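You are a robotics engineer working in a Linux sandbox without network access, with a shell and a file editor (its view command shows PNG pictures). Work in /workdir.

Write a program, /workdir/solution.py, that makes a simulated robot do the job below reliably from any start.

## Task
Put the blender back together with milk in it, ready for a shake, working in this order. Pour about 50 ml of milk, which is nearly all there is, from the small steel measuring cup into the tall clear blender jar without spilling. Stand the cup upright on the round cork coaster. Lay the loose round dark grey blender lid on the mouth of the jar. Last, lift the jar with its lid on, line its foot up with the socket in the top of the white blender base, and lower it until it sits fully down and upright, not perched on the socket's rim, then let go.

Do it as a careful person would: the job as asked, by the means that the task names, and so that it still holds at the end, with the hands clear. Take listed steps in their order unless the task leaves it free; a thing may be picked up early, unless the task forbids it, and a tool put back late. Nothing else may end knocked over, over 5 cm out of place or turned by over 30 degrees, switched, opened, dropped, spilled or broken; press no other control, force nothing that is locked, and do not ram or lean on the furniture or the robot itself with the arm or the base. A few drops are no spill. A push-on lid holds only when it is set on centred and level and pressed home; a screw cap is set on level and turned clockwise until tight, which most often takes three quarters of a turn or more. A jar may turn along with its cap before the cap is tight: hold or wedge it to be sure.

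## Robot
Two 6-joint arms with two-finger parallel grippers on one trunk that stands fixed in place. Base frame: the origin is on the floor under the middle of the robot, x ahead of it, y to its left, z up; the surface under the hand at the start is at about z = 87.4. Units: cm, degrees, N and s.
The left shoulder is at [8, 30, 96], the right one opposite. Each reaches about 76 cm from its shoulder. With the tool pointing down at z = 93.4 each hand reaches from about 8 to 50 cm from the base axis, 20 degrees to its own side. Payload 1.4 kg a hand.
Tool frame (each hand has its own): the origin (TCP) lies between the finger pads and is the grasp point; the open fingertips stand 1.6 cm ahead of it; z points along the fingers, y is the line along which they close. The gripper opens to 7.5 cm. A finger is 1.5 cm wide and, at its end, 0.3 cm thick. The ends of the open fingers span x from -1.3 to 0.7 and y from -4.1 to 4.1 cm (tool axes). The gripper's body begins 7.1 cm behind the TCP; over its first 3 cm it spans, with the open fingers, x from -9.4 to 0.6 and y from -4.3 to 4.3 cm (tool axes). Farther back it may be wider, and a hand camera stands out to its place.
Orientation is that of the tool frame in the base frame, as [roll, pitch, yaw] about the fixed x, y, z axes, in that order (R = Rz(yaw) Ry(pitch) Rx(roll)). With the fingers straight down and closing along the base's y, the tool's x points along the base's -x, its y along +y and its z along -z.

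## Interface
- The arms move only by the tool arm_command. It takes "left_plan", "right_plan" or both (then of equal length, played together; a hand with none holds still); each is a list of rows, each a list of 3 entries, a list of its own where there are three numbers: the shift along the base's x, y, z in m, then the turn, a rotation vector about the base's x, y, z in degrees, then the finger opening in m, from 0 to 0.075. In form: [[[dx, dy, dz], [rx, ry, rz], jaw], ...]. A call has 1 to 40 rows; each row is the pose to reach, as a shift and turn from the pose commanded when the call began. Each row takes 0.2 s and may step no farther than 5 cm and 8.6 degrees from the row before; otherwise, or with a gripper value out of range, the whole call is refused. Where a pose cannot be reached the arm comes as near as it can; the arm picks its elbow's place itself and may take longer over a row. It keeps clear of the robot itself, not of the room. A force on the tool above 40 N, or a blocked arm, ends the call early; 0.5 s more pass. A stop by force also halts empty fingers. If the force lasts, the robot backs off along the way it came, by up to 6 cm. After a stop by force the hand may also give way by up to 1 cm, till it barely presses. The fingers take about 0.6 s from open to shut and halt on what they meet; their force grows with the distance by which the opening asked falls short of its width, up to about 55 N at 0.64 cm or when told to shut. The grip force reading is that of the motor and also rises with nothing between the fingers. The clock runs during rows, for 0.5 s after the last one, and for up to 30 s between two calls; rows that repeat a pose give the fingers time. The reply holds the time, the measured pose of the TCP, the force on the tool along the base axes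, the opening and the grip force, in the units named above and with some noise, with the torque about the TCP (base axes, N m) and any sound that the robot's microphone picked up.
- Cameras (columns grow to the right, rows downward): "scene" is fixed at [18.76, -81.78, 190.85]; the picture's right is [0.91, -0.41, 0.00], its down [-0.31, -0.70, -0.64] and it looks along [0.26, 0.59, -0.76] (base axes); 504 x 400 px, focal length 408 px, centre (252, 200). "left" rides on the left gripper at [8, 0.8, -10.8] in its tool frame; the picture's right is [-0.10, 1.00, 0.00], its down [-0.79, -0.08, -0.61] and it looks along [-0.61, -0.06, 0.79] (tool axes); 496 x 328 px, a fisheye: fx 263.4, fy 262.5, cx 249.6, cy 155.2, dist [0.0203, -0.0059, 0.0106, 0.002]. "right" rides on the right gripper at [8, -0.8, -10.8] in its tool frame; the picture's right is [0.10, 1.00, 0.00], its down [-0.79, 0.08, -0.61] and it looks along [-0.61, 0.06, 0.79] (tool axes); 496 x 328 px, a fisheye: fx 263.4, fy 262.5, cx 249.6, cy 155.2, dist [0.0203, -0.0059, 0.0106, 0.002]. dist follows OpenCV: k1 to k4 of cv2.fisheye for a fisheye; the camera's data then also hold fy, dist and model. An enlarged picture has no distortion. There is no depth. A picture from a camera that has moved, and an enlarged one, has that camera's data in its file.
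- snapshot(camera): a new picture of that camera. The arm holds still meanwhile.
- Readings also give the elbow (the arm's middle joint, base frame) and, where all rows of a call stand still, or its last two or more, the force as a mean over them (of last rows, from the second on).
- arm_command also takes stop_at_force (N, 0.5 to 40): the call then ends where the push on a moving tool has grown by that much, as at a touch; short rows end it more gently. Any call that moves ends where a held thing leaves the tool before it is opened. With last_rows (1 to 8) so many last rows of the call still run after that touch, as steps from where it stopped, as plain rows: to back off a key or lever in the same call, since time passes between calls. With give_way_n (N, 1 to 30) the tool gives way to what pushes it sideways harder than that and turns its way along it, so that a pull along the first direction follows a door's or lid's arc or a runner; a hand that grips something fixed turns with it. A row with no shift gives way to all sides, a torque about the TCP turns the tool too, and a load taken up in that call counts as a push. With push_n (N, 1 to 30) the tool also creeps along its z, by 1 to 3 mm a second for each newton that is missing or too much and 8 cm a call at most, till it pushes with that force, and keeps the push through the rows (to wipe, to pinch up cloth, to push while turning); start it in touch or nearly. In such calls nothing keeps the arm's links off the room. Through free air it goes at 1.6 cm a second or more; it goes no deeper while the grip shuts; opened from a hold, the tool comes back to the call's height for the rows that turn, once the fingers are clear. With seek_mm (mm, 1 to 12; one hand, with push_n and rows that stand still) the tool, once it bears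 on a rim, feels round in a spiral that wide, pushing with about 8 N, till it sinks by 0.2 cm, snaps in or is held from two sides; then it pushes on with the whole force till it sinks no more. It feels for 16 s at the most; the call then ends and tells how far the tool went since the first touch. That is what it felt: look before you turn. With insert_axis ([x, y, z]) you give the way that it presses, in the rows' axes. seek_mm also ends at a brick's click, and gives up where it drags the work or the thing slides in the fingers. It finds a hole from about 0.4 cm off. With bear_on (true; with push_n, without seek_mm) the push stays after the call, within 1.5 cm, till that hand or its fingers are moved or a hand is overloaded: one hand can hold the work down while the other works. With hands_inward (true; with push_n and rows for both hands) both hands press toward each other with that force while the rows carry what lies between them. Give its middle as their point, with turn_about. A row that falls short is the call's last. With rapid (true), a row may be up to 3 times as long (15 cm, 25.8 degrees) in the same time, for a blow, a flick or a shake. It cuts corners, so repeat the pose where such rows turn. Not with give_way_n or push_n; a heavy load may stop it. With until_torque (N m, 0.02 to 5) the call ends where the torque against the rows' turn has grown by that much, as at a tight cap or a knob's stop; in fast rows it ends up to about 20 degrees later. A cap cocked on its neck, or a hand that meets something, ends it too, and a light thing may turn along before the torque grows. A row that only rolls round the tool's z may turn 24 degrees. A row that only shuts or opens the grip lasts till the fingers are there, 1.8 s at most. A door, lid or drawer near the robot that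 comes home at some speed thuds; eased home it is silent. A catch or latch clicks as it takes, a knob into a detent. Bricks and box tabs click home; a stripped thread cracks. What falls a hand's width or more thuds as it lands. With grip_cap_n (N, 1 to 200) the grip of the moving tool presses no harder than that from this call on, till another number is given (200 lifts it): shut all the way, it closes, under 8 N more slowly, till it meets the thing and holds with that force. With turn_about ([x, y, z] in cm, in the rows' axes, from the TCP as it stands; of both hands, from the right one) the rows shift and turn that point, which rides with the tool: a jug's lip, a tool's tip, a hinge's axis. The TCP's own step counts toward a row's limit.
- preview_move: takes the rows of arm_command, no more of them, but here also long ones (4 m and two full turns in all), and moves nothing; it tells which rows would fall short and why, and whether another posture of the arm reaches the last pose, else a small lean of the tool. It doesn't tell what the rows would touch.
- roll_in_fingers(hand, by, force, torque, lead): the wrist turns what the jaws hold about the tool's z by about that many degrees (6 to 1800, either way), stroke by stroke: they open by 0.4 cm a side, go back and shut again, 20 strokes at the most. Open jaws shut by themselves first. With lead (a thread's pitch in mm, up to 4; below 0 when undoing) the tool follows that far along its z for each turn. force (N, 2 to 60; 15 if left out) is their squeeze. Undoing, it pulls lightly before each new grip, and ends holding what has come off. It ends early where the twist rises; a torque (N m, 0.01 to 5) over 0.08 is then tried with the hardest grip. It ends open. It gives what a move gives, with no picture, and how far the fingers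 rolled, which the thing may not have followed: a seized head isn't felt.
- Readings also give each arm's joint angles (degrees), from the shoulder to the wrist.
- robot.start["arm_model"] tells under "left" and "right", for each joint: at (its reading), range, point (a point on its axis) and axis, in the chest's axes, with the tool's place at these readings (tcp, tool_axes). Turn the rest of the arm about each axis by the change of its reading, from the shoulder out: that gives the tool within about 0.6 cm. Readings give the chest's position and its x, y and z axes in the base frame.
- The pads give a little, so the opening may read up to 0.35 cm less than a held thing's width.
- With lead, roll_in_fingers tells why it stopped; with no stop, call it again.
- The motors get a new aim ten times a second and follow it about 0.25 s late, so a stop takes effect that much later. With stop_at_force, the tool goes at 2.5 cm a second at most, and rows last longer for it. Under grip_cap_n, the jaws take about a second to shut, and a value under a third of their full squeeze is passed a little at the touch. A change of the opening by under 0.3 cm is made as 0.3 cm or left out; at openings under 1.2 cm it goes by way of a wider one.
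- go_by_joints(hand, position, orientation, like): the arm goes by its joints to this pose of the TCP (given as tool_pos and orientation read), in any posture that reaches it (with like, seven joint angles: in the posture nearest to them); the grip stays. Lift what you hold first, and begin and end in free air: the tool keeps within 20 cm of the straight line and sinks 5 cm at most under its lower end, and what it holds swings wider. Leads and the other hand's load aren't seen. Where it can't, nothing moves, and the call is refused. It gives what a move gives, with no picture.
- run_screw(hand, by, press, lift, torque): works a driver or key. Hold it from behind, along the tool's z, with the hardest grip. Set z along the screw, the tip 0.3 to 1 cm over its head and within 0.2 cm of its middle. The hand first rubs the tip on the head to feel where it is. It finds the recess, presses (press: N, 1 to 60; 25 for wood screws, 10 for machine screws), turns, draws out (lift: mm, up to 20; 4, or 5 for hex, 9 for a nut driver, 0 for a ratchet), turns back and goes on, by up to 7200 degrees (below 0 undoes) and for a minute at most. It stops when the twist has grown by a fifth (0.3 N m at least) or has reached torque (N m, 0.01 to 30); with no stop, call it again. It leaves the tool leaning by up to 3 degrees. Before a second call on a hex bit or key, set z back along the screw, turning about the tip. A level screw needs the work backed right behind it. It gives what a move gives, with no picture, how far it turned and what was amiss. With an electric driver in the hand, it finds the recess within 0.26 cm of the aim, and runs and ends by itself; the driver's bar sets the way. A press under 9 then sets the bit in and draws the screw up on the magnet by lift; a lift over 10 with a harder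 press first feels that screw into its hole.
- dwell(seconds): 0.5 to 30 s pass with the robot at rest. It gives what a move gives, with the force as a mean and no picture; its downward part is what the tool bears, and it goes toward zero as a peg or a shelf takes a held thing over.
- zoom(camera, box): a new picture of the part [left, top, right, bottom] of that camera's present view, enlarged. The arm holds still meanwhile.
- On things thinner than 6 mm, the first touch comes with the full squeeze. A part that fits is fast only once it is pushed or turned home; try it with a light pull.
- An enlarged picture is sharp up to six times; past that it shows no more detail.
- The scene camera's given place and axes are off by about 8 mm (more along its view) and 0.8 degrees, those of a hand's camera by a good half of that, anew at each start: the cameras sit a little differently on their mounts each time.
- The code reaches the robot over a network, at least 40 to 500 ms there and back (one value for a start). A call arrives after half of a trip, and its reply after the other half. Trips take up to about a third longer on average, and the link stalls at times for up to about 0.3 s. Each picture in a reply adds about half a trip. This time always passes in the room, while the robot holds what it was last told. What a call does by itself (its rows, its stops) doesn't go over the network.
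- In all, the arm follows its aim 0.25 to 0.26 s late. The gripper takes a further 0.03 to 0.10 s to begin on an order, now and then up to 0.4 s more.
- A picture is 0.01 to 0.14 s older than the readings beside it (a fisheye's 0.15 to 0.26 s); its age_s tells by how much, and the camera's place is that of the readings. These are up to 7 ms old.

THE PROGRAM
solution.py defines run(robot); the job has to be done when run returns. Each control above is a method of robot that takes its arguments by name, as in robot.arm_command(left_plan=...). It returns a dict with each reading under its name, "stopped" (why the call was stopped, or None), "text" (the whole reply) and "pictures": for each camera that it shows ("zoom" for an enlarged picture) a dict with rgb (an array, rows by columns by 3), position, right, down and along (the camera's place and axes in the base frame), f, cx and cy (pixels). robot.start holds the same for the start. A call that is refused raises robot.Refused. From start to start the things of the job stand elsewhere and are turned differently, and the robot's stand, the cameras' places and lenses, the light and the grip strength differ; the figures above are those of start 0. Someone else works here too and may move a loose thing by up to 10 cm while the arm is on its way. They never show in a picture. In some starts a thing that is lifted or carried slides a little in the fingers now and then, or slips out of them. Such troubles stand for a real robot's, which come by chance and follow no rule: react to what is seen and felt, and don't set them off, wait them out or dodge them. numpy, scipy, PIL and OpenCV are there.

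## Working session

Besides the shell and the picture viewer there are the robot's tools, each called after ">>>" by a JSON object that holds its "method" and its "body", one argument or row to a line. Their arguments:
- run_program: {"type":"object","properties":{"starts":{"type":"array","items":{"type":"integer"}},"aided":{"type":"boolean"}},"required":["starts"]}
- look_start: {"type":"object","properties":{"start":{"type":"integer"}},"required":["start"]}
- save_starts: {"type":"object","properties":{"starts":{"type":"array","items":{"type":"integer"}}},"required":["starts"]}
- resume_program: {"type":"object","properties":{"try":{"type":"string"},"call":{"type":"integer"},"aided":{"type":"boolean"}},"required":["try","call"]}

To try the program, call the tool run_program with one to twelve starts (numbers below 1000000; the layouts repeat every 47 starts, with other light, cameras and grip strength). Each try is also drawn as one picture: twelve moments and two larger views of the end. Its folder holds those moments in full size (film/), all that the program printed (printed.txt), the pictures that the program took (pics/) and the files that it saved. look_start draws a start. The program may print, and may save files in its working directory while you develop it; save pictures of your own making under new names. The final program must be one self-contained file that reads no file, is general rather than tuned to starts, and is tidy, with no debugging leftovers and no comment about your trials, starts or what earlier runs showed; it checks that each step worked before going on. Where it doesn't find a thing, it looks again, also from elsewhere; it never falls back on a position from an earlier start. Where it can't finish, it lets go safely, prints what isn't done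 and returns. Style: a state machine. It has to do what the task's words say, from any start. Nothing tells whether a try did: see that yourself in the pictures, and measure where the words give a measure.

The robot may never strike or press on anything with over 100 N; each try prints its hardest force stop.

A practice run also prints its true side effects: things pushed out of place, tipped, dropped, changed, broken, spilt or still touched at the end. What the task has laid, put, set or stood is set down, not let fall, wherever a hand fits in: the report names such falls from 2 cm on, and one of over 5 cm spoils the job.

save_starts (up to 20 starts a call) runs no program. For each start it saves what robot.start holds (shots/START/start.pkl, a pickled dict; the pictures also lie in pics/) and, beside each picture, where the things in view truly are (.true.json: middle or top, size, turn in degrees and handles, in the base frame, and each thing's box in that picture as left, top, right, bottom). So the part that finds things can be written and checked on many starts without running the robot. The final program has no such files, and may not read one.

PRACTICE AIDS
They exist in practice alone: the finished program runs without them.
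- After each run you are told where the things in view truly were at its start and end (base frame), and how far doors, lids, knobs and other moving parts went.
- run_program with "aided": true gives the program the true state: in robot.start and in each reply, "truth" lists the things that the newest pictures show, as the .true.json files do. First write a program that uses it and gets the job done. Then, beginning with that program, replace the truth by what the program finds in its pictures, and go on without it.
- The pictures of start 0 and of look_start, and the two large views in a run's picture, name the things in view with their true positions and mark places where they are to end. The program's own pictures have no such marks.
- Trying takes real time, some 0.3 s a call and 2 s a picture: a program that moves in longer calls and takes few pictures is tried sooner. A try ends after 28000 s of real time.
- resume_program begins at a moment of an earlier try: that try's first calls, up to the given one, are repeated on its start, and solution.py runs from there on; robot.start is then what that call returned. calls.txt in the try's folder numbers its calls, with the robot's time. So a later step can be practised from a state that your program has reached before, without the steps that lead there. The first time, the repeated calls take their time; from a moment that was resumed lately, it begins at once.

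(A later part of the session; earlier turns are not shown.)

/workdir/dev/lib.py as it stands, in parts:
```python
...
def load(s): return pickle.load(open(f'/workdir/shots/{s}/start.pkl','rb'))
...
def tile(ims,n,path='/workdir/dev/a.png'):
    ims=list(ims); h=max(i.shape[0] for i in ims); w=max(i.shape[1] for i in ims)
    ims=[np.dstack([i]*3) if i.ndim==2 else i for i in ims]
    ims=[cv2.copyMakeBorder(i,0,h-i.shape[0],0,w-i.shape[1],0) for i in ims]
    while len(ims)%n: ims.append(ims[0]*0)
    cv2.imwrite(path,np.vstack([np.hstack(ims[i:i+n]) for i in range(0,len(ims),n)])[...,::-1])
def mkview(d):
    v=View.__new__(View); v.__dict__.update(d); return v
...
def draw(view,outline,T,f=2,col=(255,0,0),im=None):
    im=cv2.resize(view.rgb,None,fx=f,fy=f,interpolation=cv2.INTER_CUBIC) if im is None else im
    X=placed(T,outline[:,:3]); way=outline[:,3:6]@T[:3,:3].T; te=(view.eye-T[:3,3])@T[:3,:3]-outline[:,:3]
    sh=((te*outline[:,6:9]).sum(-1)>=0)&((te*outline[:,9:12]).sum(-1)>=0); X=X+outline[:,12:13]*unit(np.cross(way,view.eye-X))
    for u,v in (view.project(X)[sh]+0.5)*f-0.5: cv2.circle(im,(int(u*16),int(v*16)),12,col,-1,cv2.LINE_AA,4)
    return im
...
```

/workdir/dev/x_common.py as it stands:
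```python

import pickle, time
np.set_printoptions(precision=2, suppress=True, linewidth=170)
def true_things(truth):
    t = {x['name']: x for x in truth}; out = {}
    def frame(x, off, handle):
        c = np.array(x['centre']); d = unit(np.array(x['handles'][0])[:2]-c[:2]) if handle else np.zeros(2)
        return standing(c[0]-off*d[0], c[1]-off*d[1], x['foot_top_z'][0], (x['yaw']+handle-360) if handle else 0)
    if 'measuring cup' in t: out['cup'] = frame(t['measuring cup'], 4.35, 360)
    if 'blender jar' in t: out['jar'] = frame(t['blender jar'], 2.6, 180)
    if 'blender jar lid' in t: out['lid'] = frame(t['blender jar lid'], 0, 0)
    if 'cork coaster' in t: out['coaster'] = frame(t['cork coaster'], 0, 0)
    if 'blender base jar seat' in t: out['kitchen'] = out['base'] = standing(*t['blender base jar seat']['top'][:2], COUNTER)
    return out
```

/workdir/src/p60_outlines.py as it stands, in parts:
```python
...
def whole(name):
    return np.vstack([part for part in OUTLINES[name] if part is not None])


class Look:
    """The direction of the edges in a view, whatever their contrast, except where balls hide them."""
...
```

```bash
            r=getattr(s.r,k)(**kw); CLOCK[1]+=1
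            if 'time_s' in r: CLOCK[0]=r['time_s']
            if r.get('stopped'): log('STOPPED',k,r['stopped'])
            for line in r.get('text','').split('\n'):
                if 'sound' in line.lower() or 'hear' in line.lower(): log('SOUND',line[:200])
            for x in r.get('truth',[]): s.truth[x['name']]=x
            return r
        return f
NAMES={'jar':'blender jar','closed jar':'blender jar','cup':'measuring cup','lid':'blender jar lid','coaster':'cork coaster','base':'blender base jar seat'}
def tru(name):
    x=JOB.robot.truth.get(NAMES[name])
    return '' if not x else 'TRUE %s y%s t%s z%s'%(x.get('centre',x.get('top')),x.get('yaw'),x.get('tilt'),x.get('foot_top_z',[0])[0])
def dump(kind,name,looks,T):
    views=[dict({k:v for k,v in l.view.__dict__.items() if k!='grey'},free=l.free>0) for l in looks]
    pickle.dump(dict(kind=kind,name=name,views=views,T=T,truth=dict(JOB.robot.truth),tool=[a.tool() for a in JOB.arms]),open('look%03d.pkl'%len(DUMP),'wb')); DUMP.append(kind); return 'L%d'%(len(DUMP)-1)
def each(looks,o,T): return np.array([score([l],o,T) for l in looks])
def wrap(cls,name,before=None,after=None):
    f=getattr(cls,name)
    def g(self,*a,**k):
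        if before: before(self,*a,**k)
        r=f(self,*a,**k)
        if after: after(self,r,*a,**k)
        return r
    g.__name__=name; setattr(cls,name,g)
_fit=fit_standing
def fit_standing(looks,name,T,reach):
    F,sure=_fit(looks,name,T,reach)
    if reach!=0.5: log('fit',name,fmt(F),'d',(F-T)[:2,3],'sure %.2f'%sure,*[each(looks,o,F) for o in OUTLINES[name] if o is not None],tru(name),dump('fit',name,looks,F))
    return F,sure
_looks=Body.looks
def looks_(self,*a,**k):
    self.last_looks=_looks(self,*a,**k); return self.last_looks
Body.looks=looks_
def b_held(self,*a): self.before=self.held_pose()
def a_held(self,r,*a):
    T=self.held_pose(); n=self.held.name; L=self.last_looks; d=inv(self.held.arm.tool())
    log('held',n,fmt(T),'d',(T-self.before)[:3,3],turn_between(self.before,T),each(L,whole(n),T),'w',self.held.arm.width,tru(n),dump('held',n,L,T))
wrap(Hands,'see_held',b_held,a_held)
wrap(Body,'watch',None,lambda s,r,n: log('watch',n,'%.2f seen %.2f'%(score(s.last_looks,OUTLINES[n][0],s.things[n]),share_seen(s.last_looks,OUTLINES[n][0],s.things[n]))))
def gname(name,g):
    if 'jar' in name: return 'b%.0f/l%.0f/z%.0f'%(wrapped(bearing(g.T[:3,2])-180),np.degrees(np.arccos(-g.T[2,2])),g.T[2,3])
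    return ('rim' if g.cost>=2 else 'hdl')+'%.0f'%np.degrees(np.arccos(-g.T[2,2]))
wrap(Hands,'plan',None,lambda s,m,n,*a: log('plan',n,'%.1f'%m.cost,m.arm.hand,gname(n,m.grip),None if m.place is None else fmt(m.place)))
wrap(Hands,'lower',None,lambda s,r,T: log('lowered %.2f'%r,(s.held_pose()-T)[:2,3]))
wrap(Body,'calibrate',None,lambda s,r: [log('cal',a.hand,a.errors) for a in s.arms])
wrap(Job,'measure_milk',None,lambda s,r: log('milk %.1f'%r,[round(milk_seen([l],s.things['cup']),1) for l in s.last_looks]))
def save_job(self,name):
    d={k:v for k,v in self.__dict__.items() if k not in('robot','arms','map','held','way_out','failed_grips','last_looks','scene','strips')}
    d['_arms']=[{k:v for k,v in a.__dict__.items() if k!='robot'} for a in self.arms]; d['_views']=[v.__dict__ for v in [self.scene]+self.strips]
    h=self.held; d['_held']=h and (h.name,self.arms.index(h.arm),[g is h.grip for g in GRIPS[h.name]].index(True),h.T); d['_state']=name; d['_clock']=list(CLOCK)
    pickle.dump(d,open('state%d.pkl'%CLOCK[1],'wb'))
def enter(name):
    def f(self):
        log('==',name)
        if self.calibrated and name!='recover': self.arms[0].by_rows([self.arms[0].aim]); save_job(self,name); log('saved')
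    return f
for n in 'survey take_cup pour stand_cup place_jar take_lid lay_lid take_jar seat_jar inspect recover give_up'.split(): wrap(Job,n,enter(n))
RESUME=None
def run(robot):
    global JOB
    spy=Spy(robot)
    if not RESUME: JOB=Job(spy); return JOB.run()
    d=pickle.load(open(RESUME,'rb')); JOB=Job.__new__(Job); JOB.robot=spy
    def made(cls,x): o=cls.__new__(cls); o.__dict__.update(x); return o
    JOB.arms=[made(Arm,dict(a,robot=spy)) for a in d.pop('_arms')]; JOB.scene,*JOB.strips=[made(View,v) for v in d.pop('_views')]
    h=d.pop('_held'); JOB.held=h and Held(h[0],JOB.arms[h[1]],GRIPS[h[0]][h[2]],h[3]); JOB.way_out=None; JOB.failed_grips=[]; JOB.map=CounterMap(JOB.strips)
    state=d.pop('_state'); CLOCK[:]=d.pop('_clock'); JOB.__dict__.update(d); JOB.survey=getattr(JOB,state); JOB.run()
E
cat > dev/mk.sh <<'E'
#!/bin/bash
cd /workdir; cat src/p*.py dev/x_log.py > solution.py; [ -n "$1" ] && echo "RESUME='/workdir/runs/$1'" >> solution.py; [ -n "$2" ] && cat dev/$2 >> solution.py; python -m py_compile solution.py
E
dev/mk.sh; python -m pyflakes solution.py; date
```

```text
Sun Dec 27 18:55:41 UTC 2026
python3.13: No module named pyflakes
```

>>> {"method": "run_program", "body": {
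  "starts": [0],
  "aided": true
}}

```text
start 0: the program ran to its end; ended at 686 s after 425 calls; force stops 0; side effects: blender jar is still touched; picture: runs/030_start0/film.png
truly, at the start (base frame, cm): measuring cup middle [49.5, -33.8, 94.0], turned -173.0 degrees; blender jar middle [48.7, -6.2, 102.4], turned -117.0 degrees; cork coaster middle [45.2, 15.9, 91.6], turned -55.0 degrees; blender jar lid middle [50.0, -50.0, 93.5], turned -180.0 degrees; blender base jar seat top [76.5, -26.5, 104.9], turned -80.0 degrees; knotted salt sachet middle [47.5, 38.5, 95.5], turned 180.0 degrees; crumpled freezer bag middle [57.0, 54.0, 93.1], turned 180.0 degrees; coffee carafe middle [46.1, -86.3, 104.2], turned 138.0 degrees; small cutting board middle [56.0, 58.5, 91.6], turned -180.0 degrees; corner cupboard door middle [25.3, -69.9, 48.7], turned to 0.0 degrees (shut 0.0, open 100.0); pot cupboard right door middle [39.9, 27.1, 48.7], turned to 0.0 degrees (shut 0.0, open 100.0)
truly, at the end (base frame, cm): measuring cup middle [42.1, 14.7, 94.5], turned -150.0 degrees; blender jar middle [74.9, -25.4, 119.7], turned -32.0 degrees; cork coaster middle [45.6, 16.4, 91.6], turned -56.0 degrees; blender jar lid middle [77.0, -26.7, 132.2], turned -61.0 degrees; broccoli floret middle [74.1, -5.6, 103.7], turned 105.0 degrees; blender base dial middle [66.7, -28.2, 98.4], turned to 0.0 degrees (shut 0.0, open 140.0); broccoli floret middle [71.1, -2.9, 102.2], turned 12.0 degrees; blender base middle [76.5, -26.5, 99.6], turned -80.0 degrees; broccoli floret middle [77.4, -5.4, 100.5], turned -75.0 degrees; broccoli floret middle [81.7, -4.8, 101.1], turned -158.0 degrees; broccoli floret middle [71.2, 1.6, 103.2], turned -129.0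 degrees; broccoli floret middle [84.8, -3.7, 103.6], turned -16.0 degrees; broccoli floret middle [75.2, 1.5, 103.5], turned -165.0 degrees; blender base plug middle [97.8, -18.3, 112.1], turned -90.0 degrees; broccoli floret middle [82.7, 0.8, 102.8], turned -99.0 degrees; broccoli floret middle [70.0, 0.7, 98.8], turned 165.0 degrees
truly, parts that move: corner cupboard door turns from 0 (shut) to 100 (open) degrees: 0 at the start, 0 to 0 on the way, 0 at the end; pot cupboard right door turns from 0 (shut) to 100 (open) degrees: 0 at the start, 0 to 0 on the way, 0 at the end; blender base dial turns from 0 (shut) to 140 (open) degrees: 0 at the start, 0 to 0 on the way, 0 at the end; kettle switch turns from 0 (shut) to 14 (open) degrees: 0 at the start, 0 to 0 on the way, 0 at the end; kettle lid turns from 0 (shut) to 82 (open) degrees: -0 at the start, -0 to -0 on the way, -0 at the end; breakfast top drawer slides from 0 (shut) to 400 (open) mm: 0 at the start, 0 to 0 on the way, 0 at the end; coffee maker brew button slides from 0 (shut) to 3 (open) mm: -0 at the start, -0 to -0 on the way, -0 at the end; toaster cancel button slides from 0 (shut) to 2 (open) mm: -0 at the start, -0 to -0 on the way, -0 at the end
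stand_cup: Trouble: there is no free way for the cup
stand_cup: Trouble: there is no free way for the cup
About 55 of 76 ml went into the jar.
lid high -0.09868307909982832
seat_jar: Trouble: the jar's foot does not enter the socket
take_jar: Trouble: the closed jar is not to be found
take_jar: Trouble: the closed jar is not to be found
take_jar: Trouble: the closed jar is not to be found
take_jar: Trouble: the closed jar is not to be found
take_jar: Trouble: the closed jar is not to be found
take_jar: Trouble: the closed jar is not to be found
take_jar: Trouble: the closed jar is not to be found
Not done: seat the jar in the base
```

```bash
cd /workdir/runs/030_start0; cut -c1-230 log.txt | grep -v saved | head -120
```

```text
    0 #0 == survey
   12 #14 fit base (74.29,-27.28,91.40 h0.0 t0.0) d [-0.1   0.01] sure 1.37 [0.49] TRUE [76.5, -26.5, 104.9] y-80.0 tNone z0 L0
   12 #19 fit jar (45.91,-9.01,91.40 h63.9 t0.0) d [ 0.01 -0.01] sure 1.56 [0.42] [0.42] TRUE [48.7, -6.2, 102.4] y-117.0 t0 z91.4 L1
   12 #24 fit cup (51.82,-33.71,91.40 h-173.7 t0.0) d [ 0.01 -0.13] sure 1.82 [0.73] [0.67] TRUE [49.5, -33.8, 94.0] y-173.0 t0 z91.4 L2
   12 #29 fit lid (48.08,-50.31,91.40 h0.0 t0.0) d [-0.03 -0.03] sure 1.89 [0.79] TRUE [50.0, -50.0, 93.5] y-180.0 t0 z91.4 L3
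   12 #34 fit coaster (43.36,15.47,91.40 h0.0 t0.0) d [0.07 0.27] sure 2.03 [0.85] TRUE [45.2, 15.9, 91.6] y-55.0 t0 z91.4 L4
  134 #67 cal left [ 0.04  0.49 -0.72 -1.12  2.32 -2.59 -0.77 -0.23  0.01 -0.71  0.25  0.1  -0.68 -0.28 -0.01]
  134 #67 cal right [ 0.19  0.31 -0.22  1.36 -0.37 -4.38  0.99  0.34 -0.07  0.07  0.18 -0.13  0.04  0.   -0.09]
  134 #68 fit base (77.24,-26.02,91.40 h0.0 t0.0) d [-0.18  0.16] sure 1.71 [0.61] TRUE [76.5, -26.5, 104.9] y-80.0 tNone z0 L5
  134 #69 fit jar (48.62,-9.82,91.40 h-55.7 t0.0) d [ 0.24 -1.53] sure 0.12 [0.03] [0.26] TRUE [57.3, -5.7, 102.4] y-118.0 t0 z91.4 L6
  134 #70 fit jar (56.66,-7.64,91.40 h62.5 t0.0) d [8.28 0.65] sure 1.84 [0.5] [0.41] TRUE [57.3, -5.7, 102.4] y-118.0 t0 z91.4 L7
  134 #71 fit jar (56.60,-7.66,91.40 h61.8 t0.0) d [-0.06 -0.02] sure 1.78 [0.48] [0.42] TRUE [57.3, -5.7, 102.4] y-118.0 t0 z91.4 L8
  134 #72 fit cup (54.33,-33.11,91.40 h-173.5 t0.0) d [-0.22 -0.07] sure 1.78 [0.71] [0.68] TRUE [49.5, -33.8, 94.0] y-173.0 t0 z91.4 L9
  134 #73 fit lid (50.86,-49.74,91.40 h0.0 t0.0) d [-0.01  0.08] sure 1.90 [0.8] TRUE [50.0, -50.0, 93.5] y-180.0 t0 z91.4 L10
  134 #74 fit coaster (45.63,16.22,91.40 h0.0 t0.0) d [-0.    0.01] sure 2.26 [0.95] TRUE [45.2, 15.9, 91.6] y-55.0 t0 z91.4 L11
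  134 #74 == take_cup
  141 #79 fit cup (54.31,-33.07,91.40 h-173.0 t0.0) d [-0.02  0.03] sure 1.64 [0.73 0.6 ] [0.01 0.61] TRUE [49.5, -33.8, 94.0] y-173.0 t0 z91.4 L12
  141 #79 milk 75.7 [np.float64(74.0), np.float64(75.7)]
  141 #79 plan cup 0.9 right hdl52 None
  146 #83 fit cup (54.36,-32.96,91.40 h-172.8 t0.0) d [0.05 0.12] sure 1.23 [0.6  0.42] [0.18 0.55] TRUE [49.5, -33.8, 94.0] y-173.0 t0 z91.4 L13
  155 #91 held cup (54.03,-33.11,93.05 h-173.2 t2.2) d [-0.03 -0.21 -0.22] [-1.5   0.69 -0.22] [0.69 0.56] w 1.75 TRUE [49.2, -33.8, 95.9] y-173.0 t1 z93.2 L14
  155 #91 == pour
  157 #93 fit jar (56.63,-7.62,91.40 h61.9 t0.0) d [0.03 0.04] sure 1.68 [0.45] [0.45] TRUE [57.3, -5.7, 102.4] y-118.0 t0 z91.4 L15
  162 #95 watch jar 0.37 seen 0.59
  165 #97 watch jar 0.27 seen 0.37
  168 #99 watch jar 0.46 seen 0.57
  168 #101 held cup (57.52,-12.72,114.28 h-164.3 t3.3) d [-0.12  0.39  0.09] [3.18 0.78 0.69] [0.59 0.54] w 1.75 TRUE [52.9, -14.4, 116.9] y-165.0 t1 z114.3 L16
  172 #104 held cup (59.31,-15.04,117.03 h-163.8 t40.2) d [ 0.13 -0.08  0.21] [-0.8  -0.55  0.46] [0.6 0.6] w 1.75 TRUE [54.1, -14.8, 118.8] y-164.0 t42 z114.3 L17
  191 #109 == stand_cup
  191 #111 fit coaster (45.61,16.27,91.40 h0.0 t0.0) d [-0.02  0.05] sure 2.04 [0.86] TRUE [45.2, 15.9, 91.6] y-55.0 t0 z91.4 L18
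  191 #111 plan cup 0.0 right hdl52 None
  191 #111 PRINT stand_cup: Trouble: there is no free way for the cup
  191 #111 == recover
  191 #112 fit base (77.27,-26.04,91.40 h0.0 t0.0) d [ 0.03 -0.01] sure 1.77 [0.64] TRUE [76.5, -26.5, 104.9] y-80.0 tNone z0 L19
  191 #113 fit jar (56.59,-7.61,91.40 h76.2 t0.0) d [-0.04  0.01] sure 0.85 [0.38] [0.17] TRUE [57.3, -5.7, 102.4] y-118.0 t0 z91.4 L20
  191 #114 fit jar (56.64,-7.54,91.40 h68.3 t0.0) d [0.   0.08] sure 1.27 [0.41] [0.25] TRUE [57.3, -5.7, 102.4] y-118.0 t0 z91.4 L21
  191 #115 fit jar (56.63,-7.74,91.40 h76.2 t0.0) d [-0.01 -0.2 ] sure 1.23 [0.37] [0.25] TRUE [57.3, -5.7, 102.4] y-118.0 t0 z91.4 L22
  191 #116 fit lid (50.86,-49.74,91.40 h0.0 t0.0) d [0. 0.] sure 1.87 [0.79] TRUE [50.0, -50.0, 93.5] y-180.0 t0 z91.4 L23
  191 #117 fit coaster (45.57,16.27,91.40 h0.0 t0.0) d [-0.04 -0.  ] sure 2.04 [0.86] TRUE [45.2, 15.9, 91.6] y-55.0 t0 z91.4 L24
  191 #117 == stand_cup
  213 #119 fit coaster (45.64,16.19,91.40 h0.0 t0.0) d [ 0.07 -0.07] sure 2.02 [0.85] TRUE [45.2, 15.9, 91.6] y-55.0 t0 z91.4 L25
  213 #119 plan cup 0.0 right hdl52 None
  213 #119 PRINT stand_cup: Trouble: there is no free way for the cup
  213 #119 == recover
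  213 #120 fit base (77.27,-26.04,91.40 h0.0 t0.0) d [ 0. -0.] sure 1.75 [0.63] TRUE [76.5, -26.5, 104.9] y-80.0 tNone z0 L26
  213 #121 fit jar (56.63,-7.67,91.40 h67.8 t0.0) d [-0.    0.07] sure 1.21 [0.37] [0.24] TRUE [57.3, -5.7, 102.4] y-118.0 t0 z91.4 L27
  213 #122 fit lid (50.85,-49.71,91.40 h0.0 t0.0) d [-0.01  0.02] sure 1.87 [0.78] TRUE [50.0, -50.0, 93.5] y-180.0 t0 z91.4 L28
  213 #123 fit coaster (45.57,16.28,91.40 h0.0 t0.0) d [-0.07  0.08] sure 2.04 [0.86] TRUE [45.2, 15.9, 91.6] y-55.0 t0 z91.4 L29
  213 #123 == stand_cup
  232 #125 fit coaster (45.60,16.28,91.40 h0.0 t0.0) d [ 0.02 -0.  ] sure 2.05 [0.86] TRUE [45.2, 15.9, 91.6] y-55.0 t0 z91.4 L30
  232 #125 plan cup 0.0 right hdl52 None
  241 #127 watch coaster 0.92 seen 1.00
  243 #129 watch coaster 0.77 seen 1.00
  246 #131 watch coaster 0.54 seen 0.93
  246 #133 held cup (45.79,15.92,94.29 h-151.0 t0.5) d [-0.01 -0.41 -0.08] [-0.52 -0.01 -0.82] [0.68 0.47] w 1.75 TRUE [41.8, 13.8, 96.6] y-151.0 t2 z93.7 L31
  256 #142 lowered 0.32 [0.41 0.41]
  260 #147 fit cup (46.11,16.96,91.90 h160.4 t0.0) d [0.51 0.68] sure 1.10 [0.66 0.22] [-0.01  0.54] TRUE [42.1, 14.7, 94.5] y-150.0 t0 z91.9 L32
  271 #152 fit cup (46.11,17.22,91.90 h-149.6 t0.0) d [0.   0.26] sure 1.76 [0.68 0.73] [0.77 0.75] TRUE [42.1, 14.7, 94.5] y-150.0 t0 z91.9 L33
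  271 #152 milk 20.6 [np.float64(19.8), np.float64(21.5)]
  271 #152 PRINT About 55 of 76 ml went into the jar.
  271 #152 == place_jar
  272 #154 fit jar (56.60,-7.72,91.40 h62.0 t0.0) d [-0.03 -0.04] sure 1.46 [0.39] [0.41] TRUE [57.3, -5.7, 102.4] y-118.0 t0 z91.4 L34
  272 #154 plan jar 5.0 left b58/l93/z15 (44.91,-13.19,91.40 h120.0 t0.0)
  280 #157 watch jar 0.37 seen 0.72
  283 #160 fit jar (56.65,-7.59,91.40 h62.6 t0.0) d [0.05 0.13] sure 1.41 [0.41 0.29] [0.42 0.7 ] TRUE [57.3, -5.7, 102.4] y-118.0 t0 z91.4 L35
  296 #171 held jar (55.45,-7.90,92.77 h67.8 t9.6) d [-0.75 -0.33  0.5 ] [2.32 7.22 5.27] [0.35 0.27] w 1.75 TRUE [57.7, -6.2, 103.3] y-113.0 t10 z90.8 L36
  304 #178 held jar (44.13,-13.13,94.82 h118.9 t0.3) d [-0.64  0.16 -0.52] [ 0.84  0.32 -1.14] [0.33 0.27] w 1.75 TRUE [42.2, -11.0, 105.8] y-61.0 t1 z94.6 L37
  316 #186 lowered -0.22 [0.07 0.18]
  322 #191 fit jar (44.86,-13.15,91.40 h120.3 t0.0) d [-0.06  0.04] sure 1.33 [0.36 0.32] [0.46 0.61] TRUE [43.0, -11.1, 102.4] y-60.0 t0 z91.4 L38
  322 #191 == place_jar
  324 #193 fit jar (45.03,-13.25,91.40 h121.2 t0.0) d [ 0.18 -0.1 ] sure 1.41 [0.38] [0.41] TRUE [43.0, -11.1, 102.4] y-60.0 t0 z91.4 L39
  324 #193 plan jar 0.0 right b58/l93/z11 None
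  324 #193 == take_lid
  325 #195 fit lid (50.85,-49.71,91.40 h0.0 t0.0) d [-0. -0.] sure 1.89 [0.79] TRUE [50.0, -50.0, 93.5] y-180.0 t0 z91.4 L40
  325 #195 plan lid 0.1 right hdl52 None
  339 #199 watch lid 0.79 seen 0.59
  341 #201 watch lid 0.63 seen 0.46
  342 #204 fit lid (50.77,-49.72,91.40 h0.0 t0.0) d [-0.08 -0.01] sure 1.37 [0.64 0.51] TRUE [50.0, -50.0, 93.5] y-180.0 t0 z91.4 L41
  355 #218 held lid (50.28,-50.05,94.97 h1.9 t4.3) d [-0.31 -0.38  1.39] [2.85 2.71 1.83] [0.68 0.04] w 3.85 TRUE [50.0, -49.9, 95.6] y-180.0 t1 z93.4 L42
  355 #218 == lay_lid
  358 #220 fit jar (44.87,-13.22,91.40 h120.3 t0.0) d [-0.16  0.03] sure 1.21 [0.33] [0.47] TRUE [43.0, -11.1, 102.4] y-60.0 t0 z91.4 L43
  369 #222 watch jar 0.20 seen 0.22
  372 #224 watch jar 0.32 seen 0.45
  374 #226 watch jar 0.39 seen 0.66
  374 #228 held lid (44.86,-12.81,113.74 h90.5 t4.0) d [-0.31  0.41 -1.42] [ 2.67 -3.55 -0.21] [0.59 0.61] w 3.85 TRUE [44.1, -13.1, 115.9] y-91.0 t4 z113.1 L44
  381 #235 held lid (44.70,-13.20,114.54 h88.6 t0.3) d [-0.01 -0.01 -0.01] [ 0.01  0.05 -1.75] [0.64 0.58] w 3.85 TRUE [44.1, -13.5, 116.7] y-91.0 t1 z114.5 L45
  390 #241 lowered -0.10 [ 0.14 -0.01]
  390 #241 PRINT lid high -0.09868307909982832
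  394 #244 SOUND heard: snap
  394 #245 fit closed jar (44.94,-13.29,91.40 h120.7 t0.0) d [ 0.06 -0.07] sure 1.59 [0.62] [0.32] TRUE [43.0, -11.1, 102.4] y-60.0 t0 z91.4 L46
  394 #245 == take_jar
  396 #247 fit base (77.24,-26.02,91.40 h0.0 t0.0) d [-0.03  0.01] sure 1.76 [0.64] TRUE [76.5, -26.5, 104.9] y-80.0 tNone z0 L47
  396 #248 fit closed jar (44.97,-13.29,91.40 h121.0 t0.0) d [0.03 0.  ] sure 1.66 [0.61] [0.33] TRUE [43.0, -11.1, 102.4] y-60.0 t0 z91.4 L48
  396 #248 plan closed jar 0.0 right b58/l93/z11 None
  403 #251 watch closed jar 0.67 seen 0.62
  405 #254 fit closed jar (44.95,-13.25,91.40 h121.0 t0.0) d [-0.02  0.03] sure 1.98 [0.69 0.1 ] [0.36 0.5 ] TRUE [43.0, -11.1, 102.4] y-60.0 t0 z91.4 L49
  415 #262 held closed jar (44.56,-14.00,93.21 h119.1 t2.0) d [-0.21 -0.49  0.  ] [-0.84  0.35 -2.04] [0.57 0.13] w 1.4 TRUE [43.0, -11.2, 104.0] y-60.0 t1 z92.7 L50
  415 #262 == seat_jar
  424 #268 watch base 0.61 seen 0.91
  427 #272 watch base 0.68 seen 0.91
  434 #282 held closed jar (76.26,-25.57,108.03 h151.1 t3.3) d [-0.79  0.3  -0.63] [1.52 2.41 0.95] [0.65 0.14] w 1.4 TRUE [74.1, -24.8, 119.0] y-29.0 t3 z107.5 L51
  442 #289 held closed jar (77.12,-25.87,108.77 h149.9 t0.5) d [-0.1   0.11  0.07] [ 0.13  0.22 -0.13] [0.65 0.15] w 1.4 TRUE [74.6, -24.8, 119.6] y-30.0 t0 z108.6 L52
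  446 #292 held closed jar (77.17,-26.00,108.99 h150.3 t0.1) d [-0.12  0.13  0.06] [0.14 0.01 0.46] [0.64 0.15] w 1.4 TRUE [74.6, -24.8, 119.7] y-30.0 t1 z108.6 L53
  456 #301 held closed jar (77.26,-26.05,108.65 h150.5 t0.4) d [-0.04  0.    0.02] [-0.13 -0.06  0.2 ] [0.64 0.12] w 1.4 TRUE [74.8, -24.7, 119.3] y-30.0 t1 z108.2 L54
  464 #308 held closed jar (77.37,-26.09,108.70 h149.7 t0.3) d [ 0.15 -0.12 -0.11] [ 0.1   0.04 -0.12] [0.63 0.15] w 1.4 TRUE [74.8, -25.0, 119.5] y-31.0 t0 z108.4 L55
  472 #315 held closed jar (77.10,-26.08,108.33 h150.1 t0.8) d [-0.04 -0.03 -0.1 ] [-0.02  0.18  0.22] [0.62 0.15] w 1.4 TRUE [74.7, -24.9, 119.1] y-31.0 t1 z108.0 L56
  477 #318 held closed jar (77.21,-26.11,108.98 h149.7 t0.0) d [0.01 0.   0.02] [-0.04  0.02 -0.13] [0.65 0.15] w 1.4 TRUE [74.6, -25.0, 119.8] y-31.0 t1 z108.6 L57
  487 #327 held closed jar (77.17,-25.76,108.63 h151.5 t0.4) d [-0.02  0.38  0.07] [0.04 0.04 1.57] [0.65 0.13] w 1.4 TRUE [74.6, -24.7, 119.5] y-31.0 t1 z108.4 L58
  495 #334 held closed jar (77.21,-26.37,109.02 h148.7 t0.3) d [-0.1  -0.22  0.1 ] [-0.25 -0.11 -1.28] [0.63 0.11] w 1.4 TRUE [74.7, -25.1, 119.7] y-32.0 t1 z108.6 L59
  500 #338 held closed jar (77.24,-25.93,108.92 h150.2 t0.1) d [ 0.05  0.08 -0.01] [0.03 0.09 0.4 ] [0.61 0.11] w 1.4 TRUE [74.6, -24.8, 119.7] y-31.0 t1 z108.6 L60
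  506 #340 PRINT seat_jar: Trouble: the jar's foot does not enter the socket
  506 #340 == recover
  506 #341 fit base (77.24,-26.03,91.40 h0.0 t0.0) d [-0.   -0.01] sure 1.19 [0.43] TRUE [76.5, -26.5, 104.9] y-80.0 tNone z0 L61
  506 #342 fit coaster (46.01,16.69,91.40 h0.0 t0.0) d [0.42 0.42] sure 1.58 [0.66] TRUE [45.6, 16.4, 91.6] y-56.0 t0 z91.4 L62
  506 #343 fit cup (46.20,17.02,91.90 h-151.0 t0.0) d [ 0.09 -0.2 ] sure 1.87 [0.75] [0.66] TRUE [42.1, 14.7, 94.5] y-150.0 t0 z91.9 L63
  506 #343 == take_jar
  508 #345 fit base (77.22,-26.01,91.40 h0.0 t0.0) d [-0.02  0.02] sure 1.21 [0.44] TRUE [76.5, -26.5, 104.9] y-80.0 tNone z0 L64
  508 #350 fit closed jar (70.43,-24.33,91.40 h-32.9 t0.0) d [-1.42 -0.78] sure 0.38 [0.12] [0.23] TRUE [74.7, -25.1, 120.1] y-31.0 t2 z108.8 L65
  508 #351 fit closed jar (64.12,-39.81,91.40 h-1.7 t0.0) d [-0.1  -0.02] sure 0.80 [0.24] [0.31] TRUE [74.7, -25.1, 120.1] y-31.0 t2 z108.8 L66
  508 #352 fit closed jar (69.69,-36.77,91.40 h123.2 t0.0) d [-0.37 -0.1 ] sure 0.57 [0.17] [0.23] TRUE [74.7, -25.1, 120.1] y-31.0 t2 z108.8 L67
```

View /workdir/runs/030_start0/film.png

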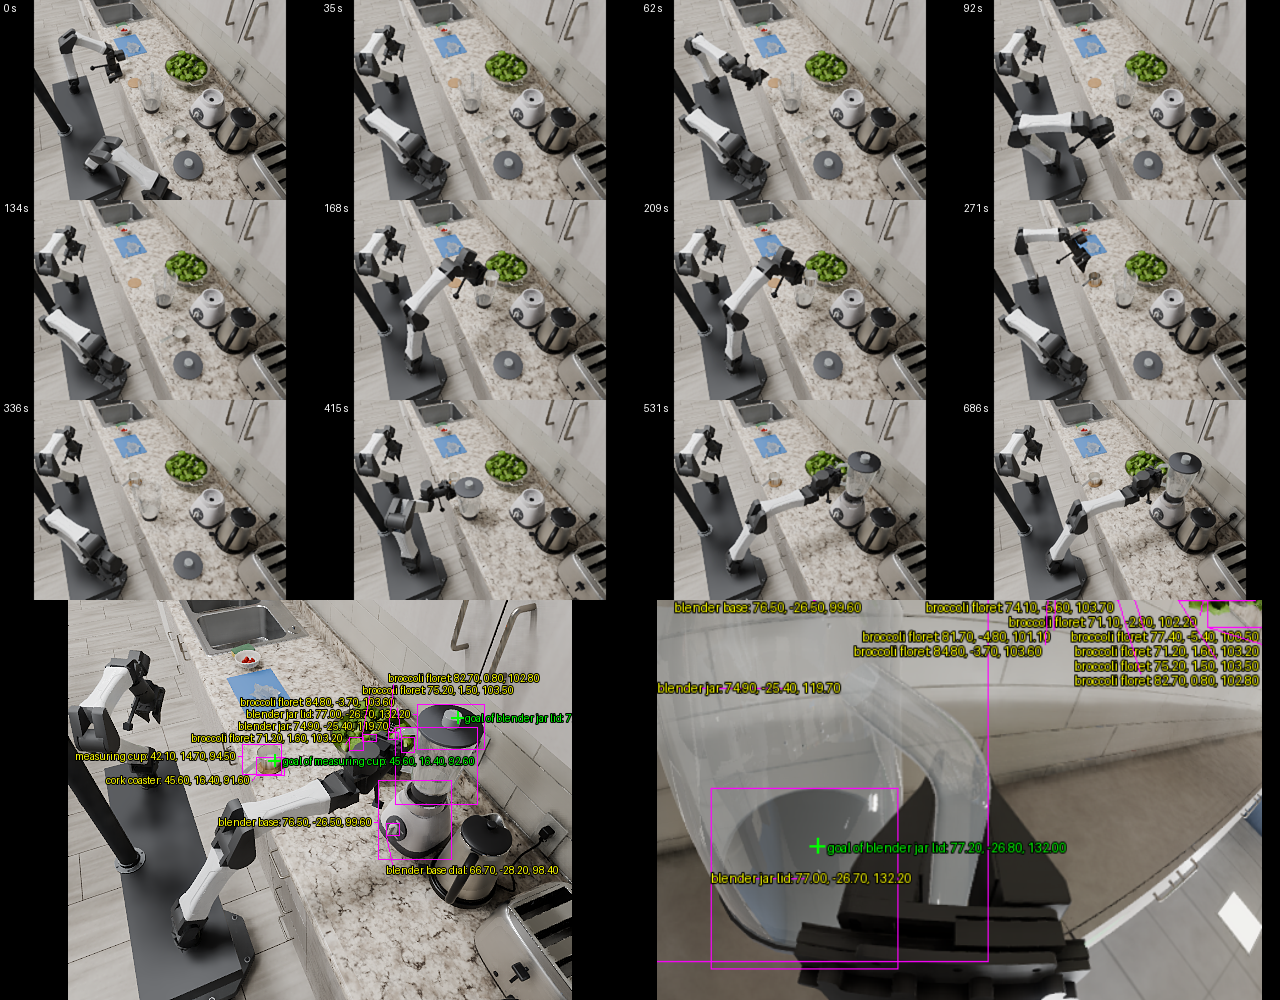

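```bash
cd /workdir/dev; cat >> lib.py <<'E'
def getlook(run,i):
    d=pickle.load(open(f'/workdir/runs/{run}/look{i:03d}.pkl','rb')); d['looks']=[]
    for x in d['views']:
        v=mkview(x); l=Look(v); l.free=x['free'].astype(np.float32); d['looks'].append(l)
    return d
def overlay(l,o,T,f=1.3,im=None,col=(255,0,0)):
    if im is None:
        im=l.view.rgb.copy(); im[l.free==0,2]=np.minimum(im[l.free==0,2].astype(int)+50,255); im=cv2.resize(im,None,fx=f,fy=f,interpolation=cv2.INTER_CUBIC)
    return draw(l.view,o,T,f,col,im)
E
cat > sl.py <<'E'
from lib import *
ims=[]
for a in sys.argv[3:]:
    i,_,k=a.partition(':'); d=getlook(sys.argv[1],int(i))
    for j,l in enumerate(d['looks']):
        if k=='' or int(k)==j: ims.append(overlay(l,whole(d['name']),d['T'])); cv2.putText(ims[-1],i,(5,20),0,.7,(0,255,0),2)
tile(ims,int(sys.argv[2]))
E
python sl.py 030_start0 3 13:1 14:1 31:1 35:1 36:1 36:0 41:1 42:1 44:1 49:1 50:1 53:0; grep -n -i snap ../runs/030_start0/calls.txt | grep -v snapshot | head -3; sed -n 240,246p ../runs/030_start0/calls.txt | cut -c1-200
```

```text
240 388.4 s arm_command
241 390.2 s arm_command
242 391.4 s arm_command
243 392.8 s arm_command
244 394.3 s arm_command
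245 394.4 s zoom
246 395.7 s arm_command
```

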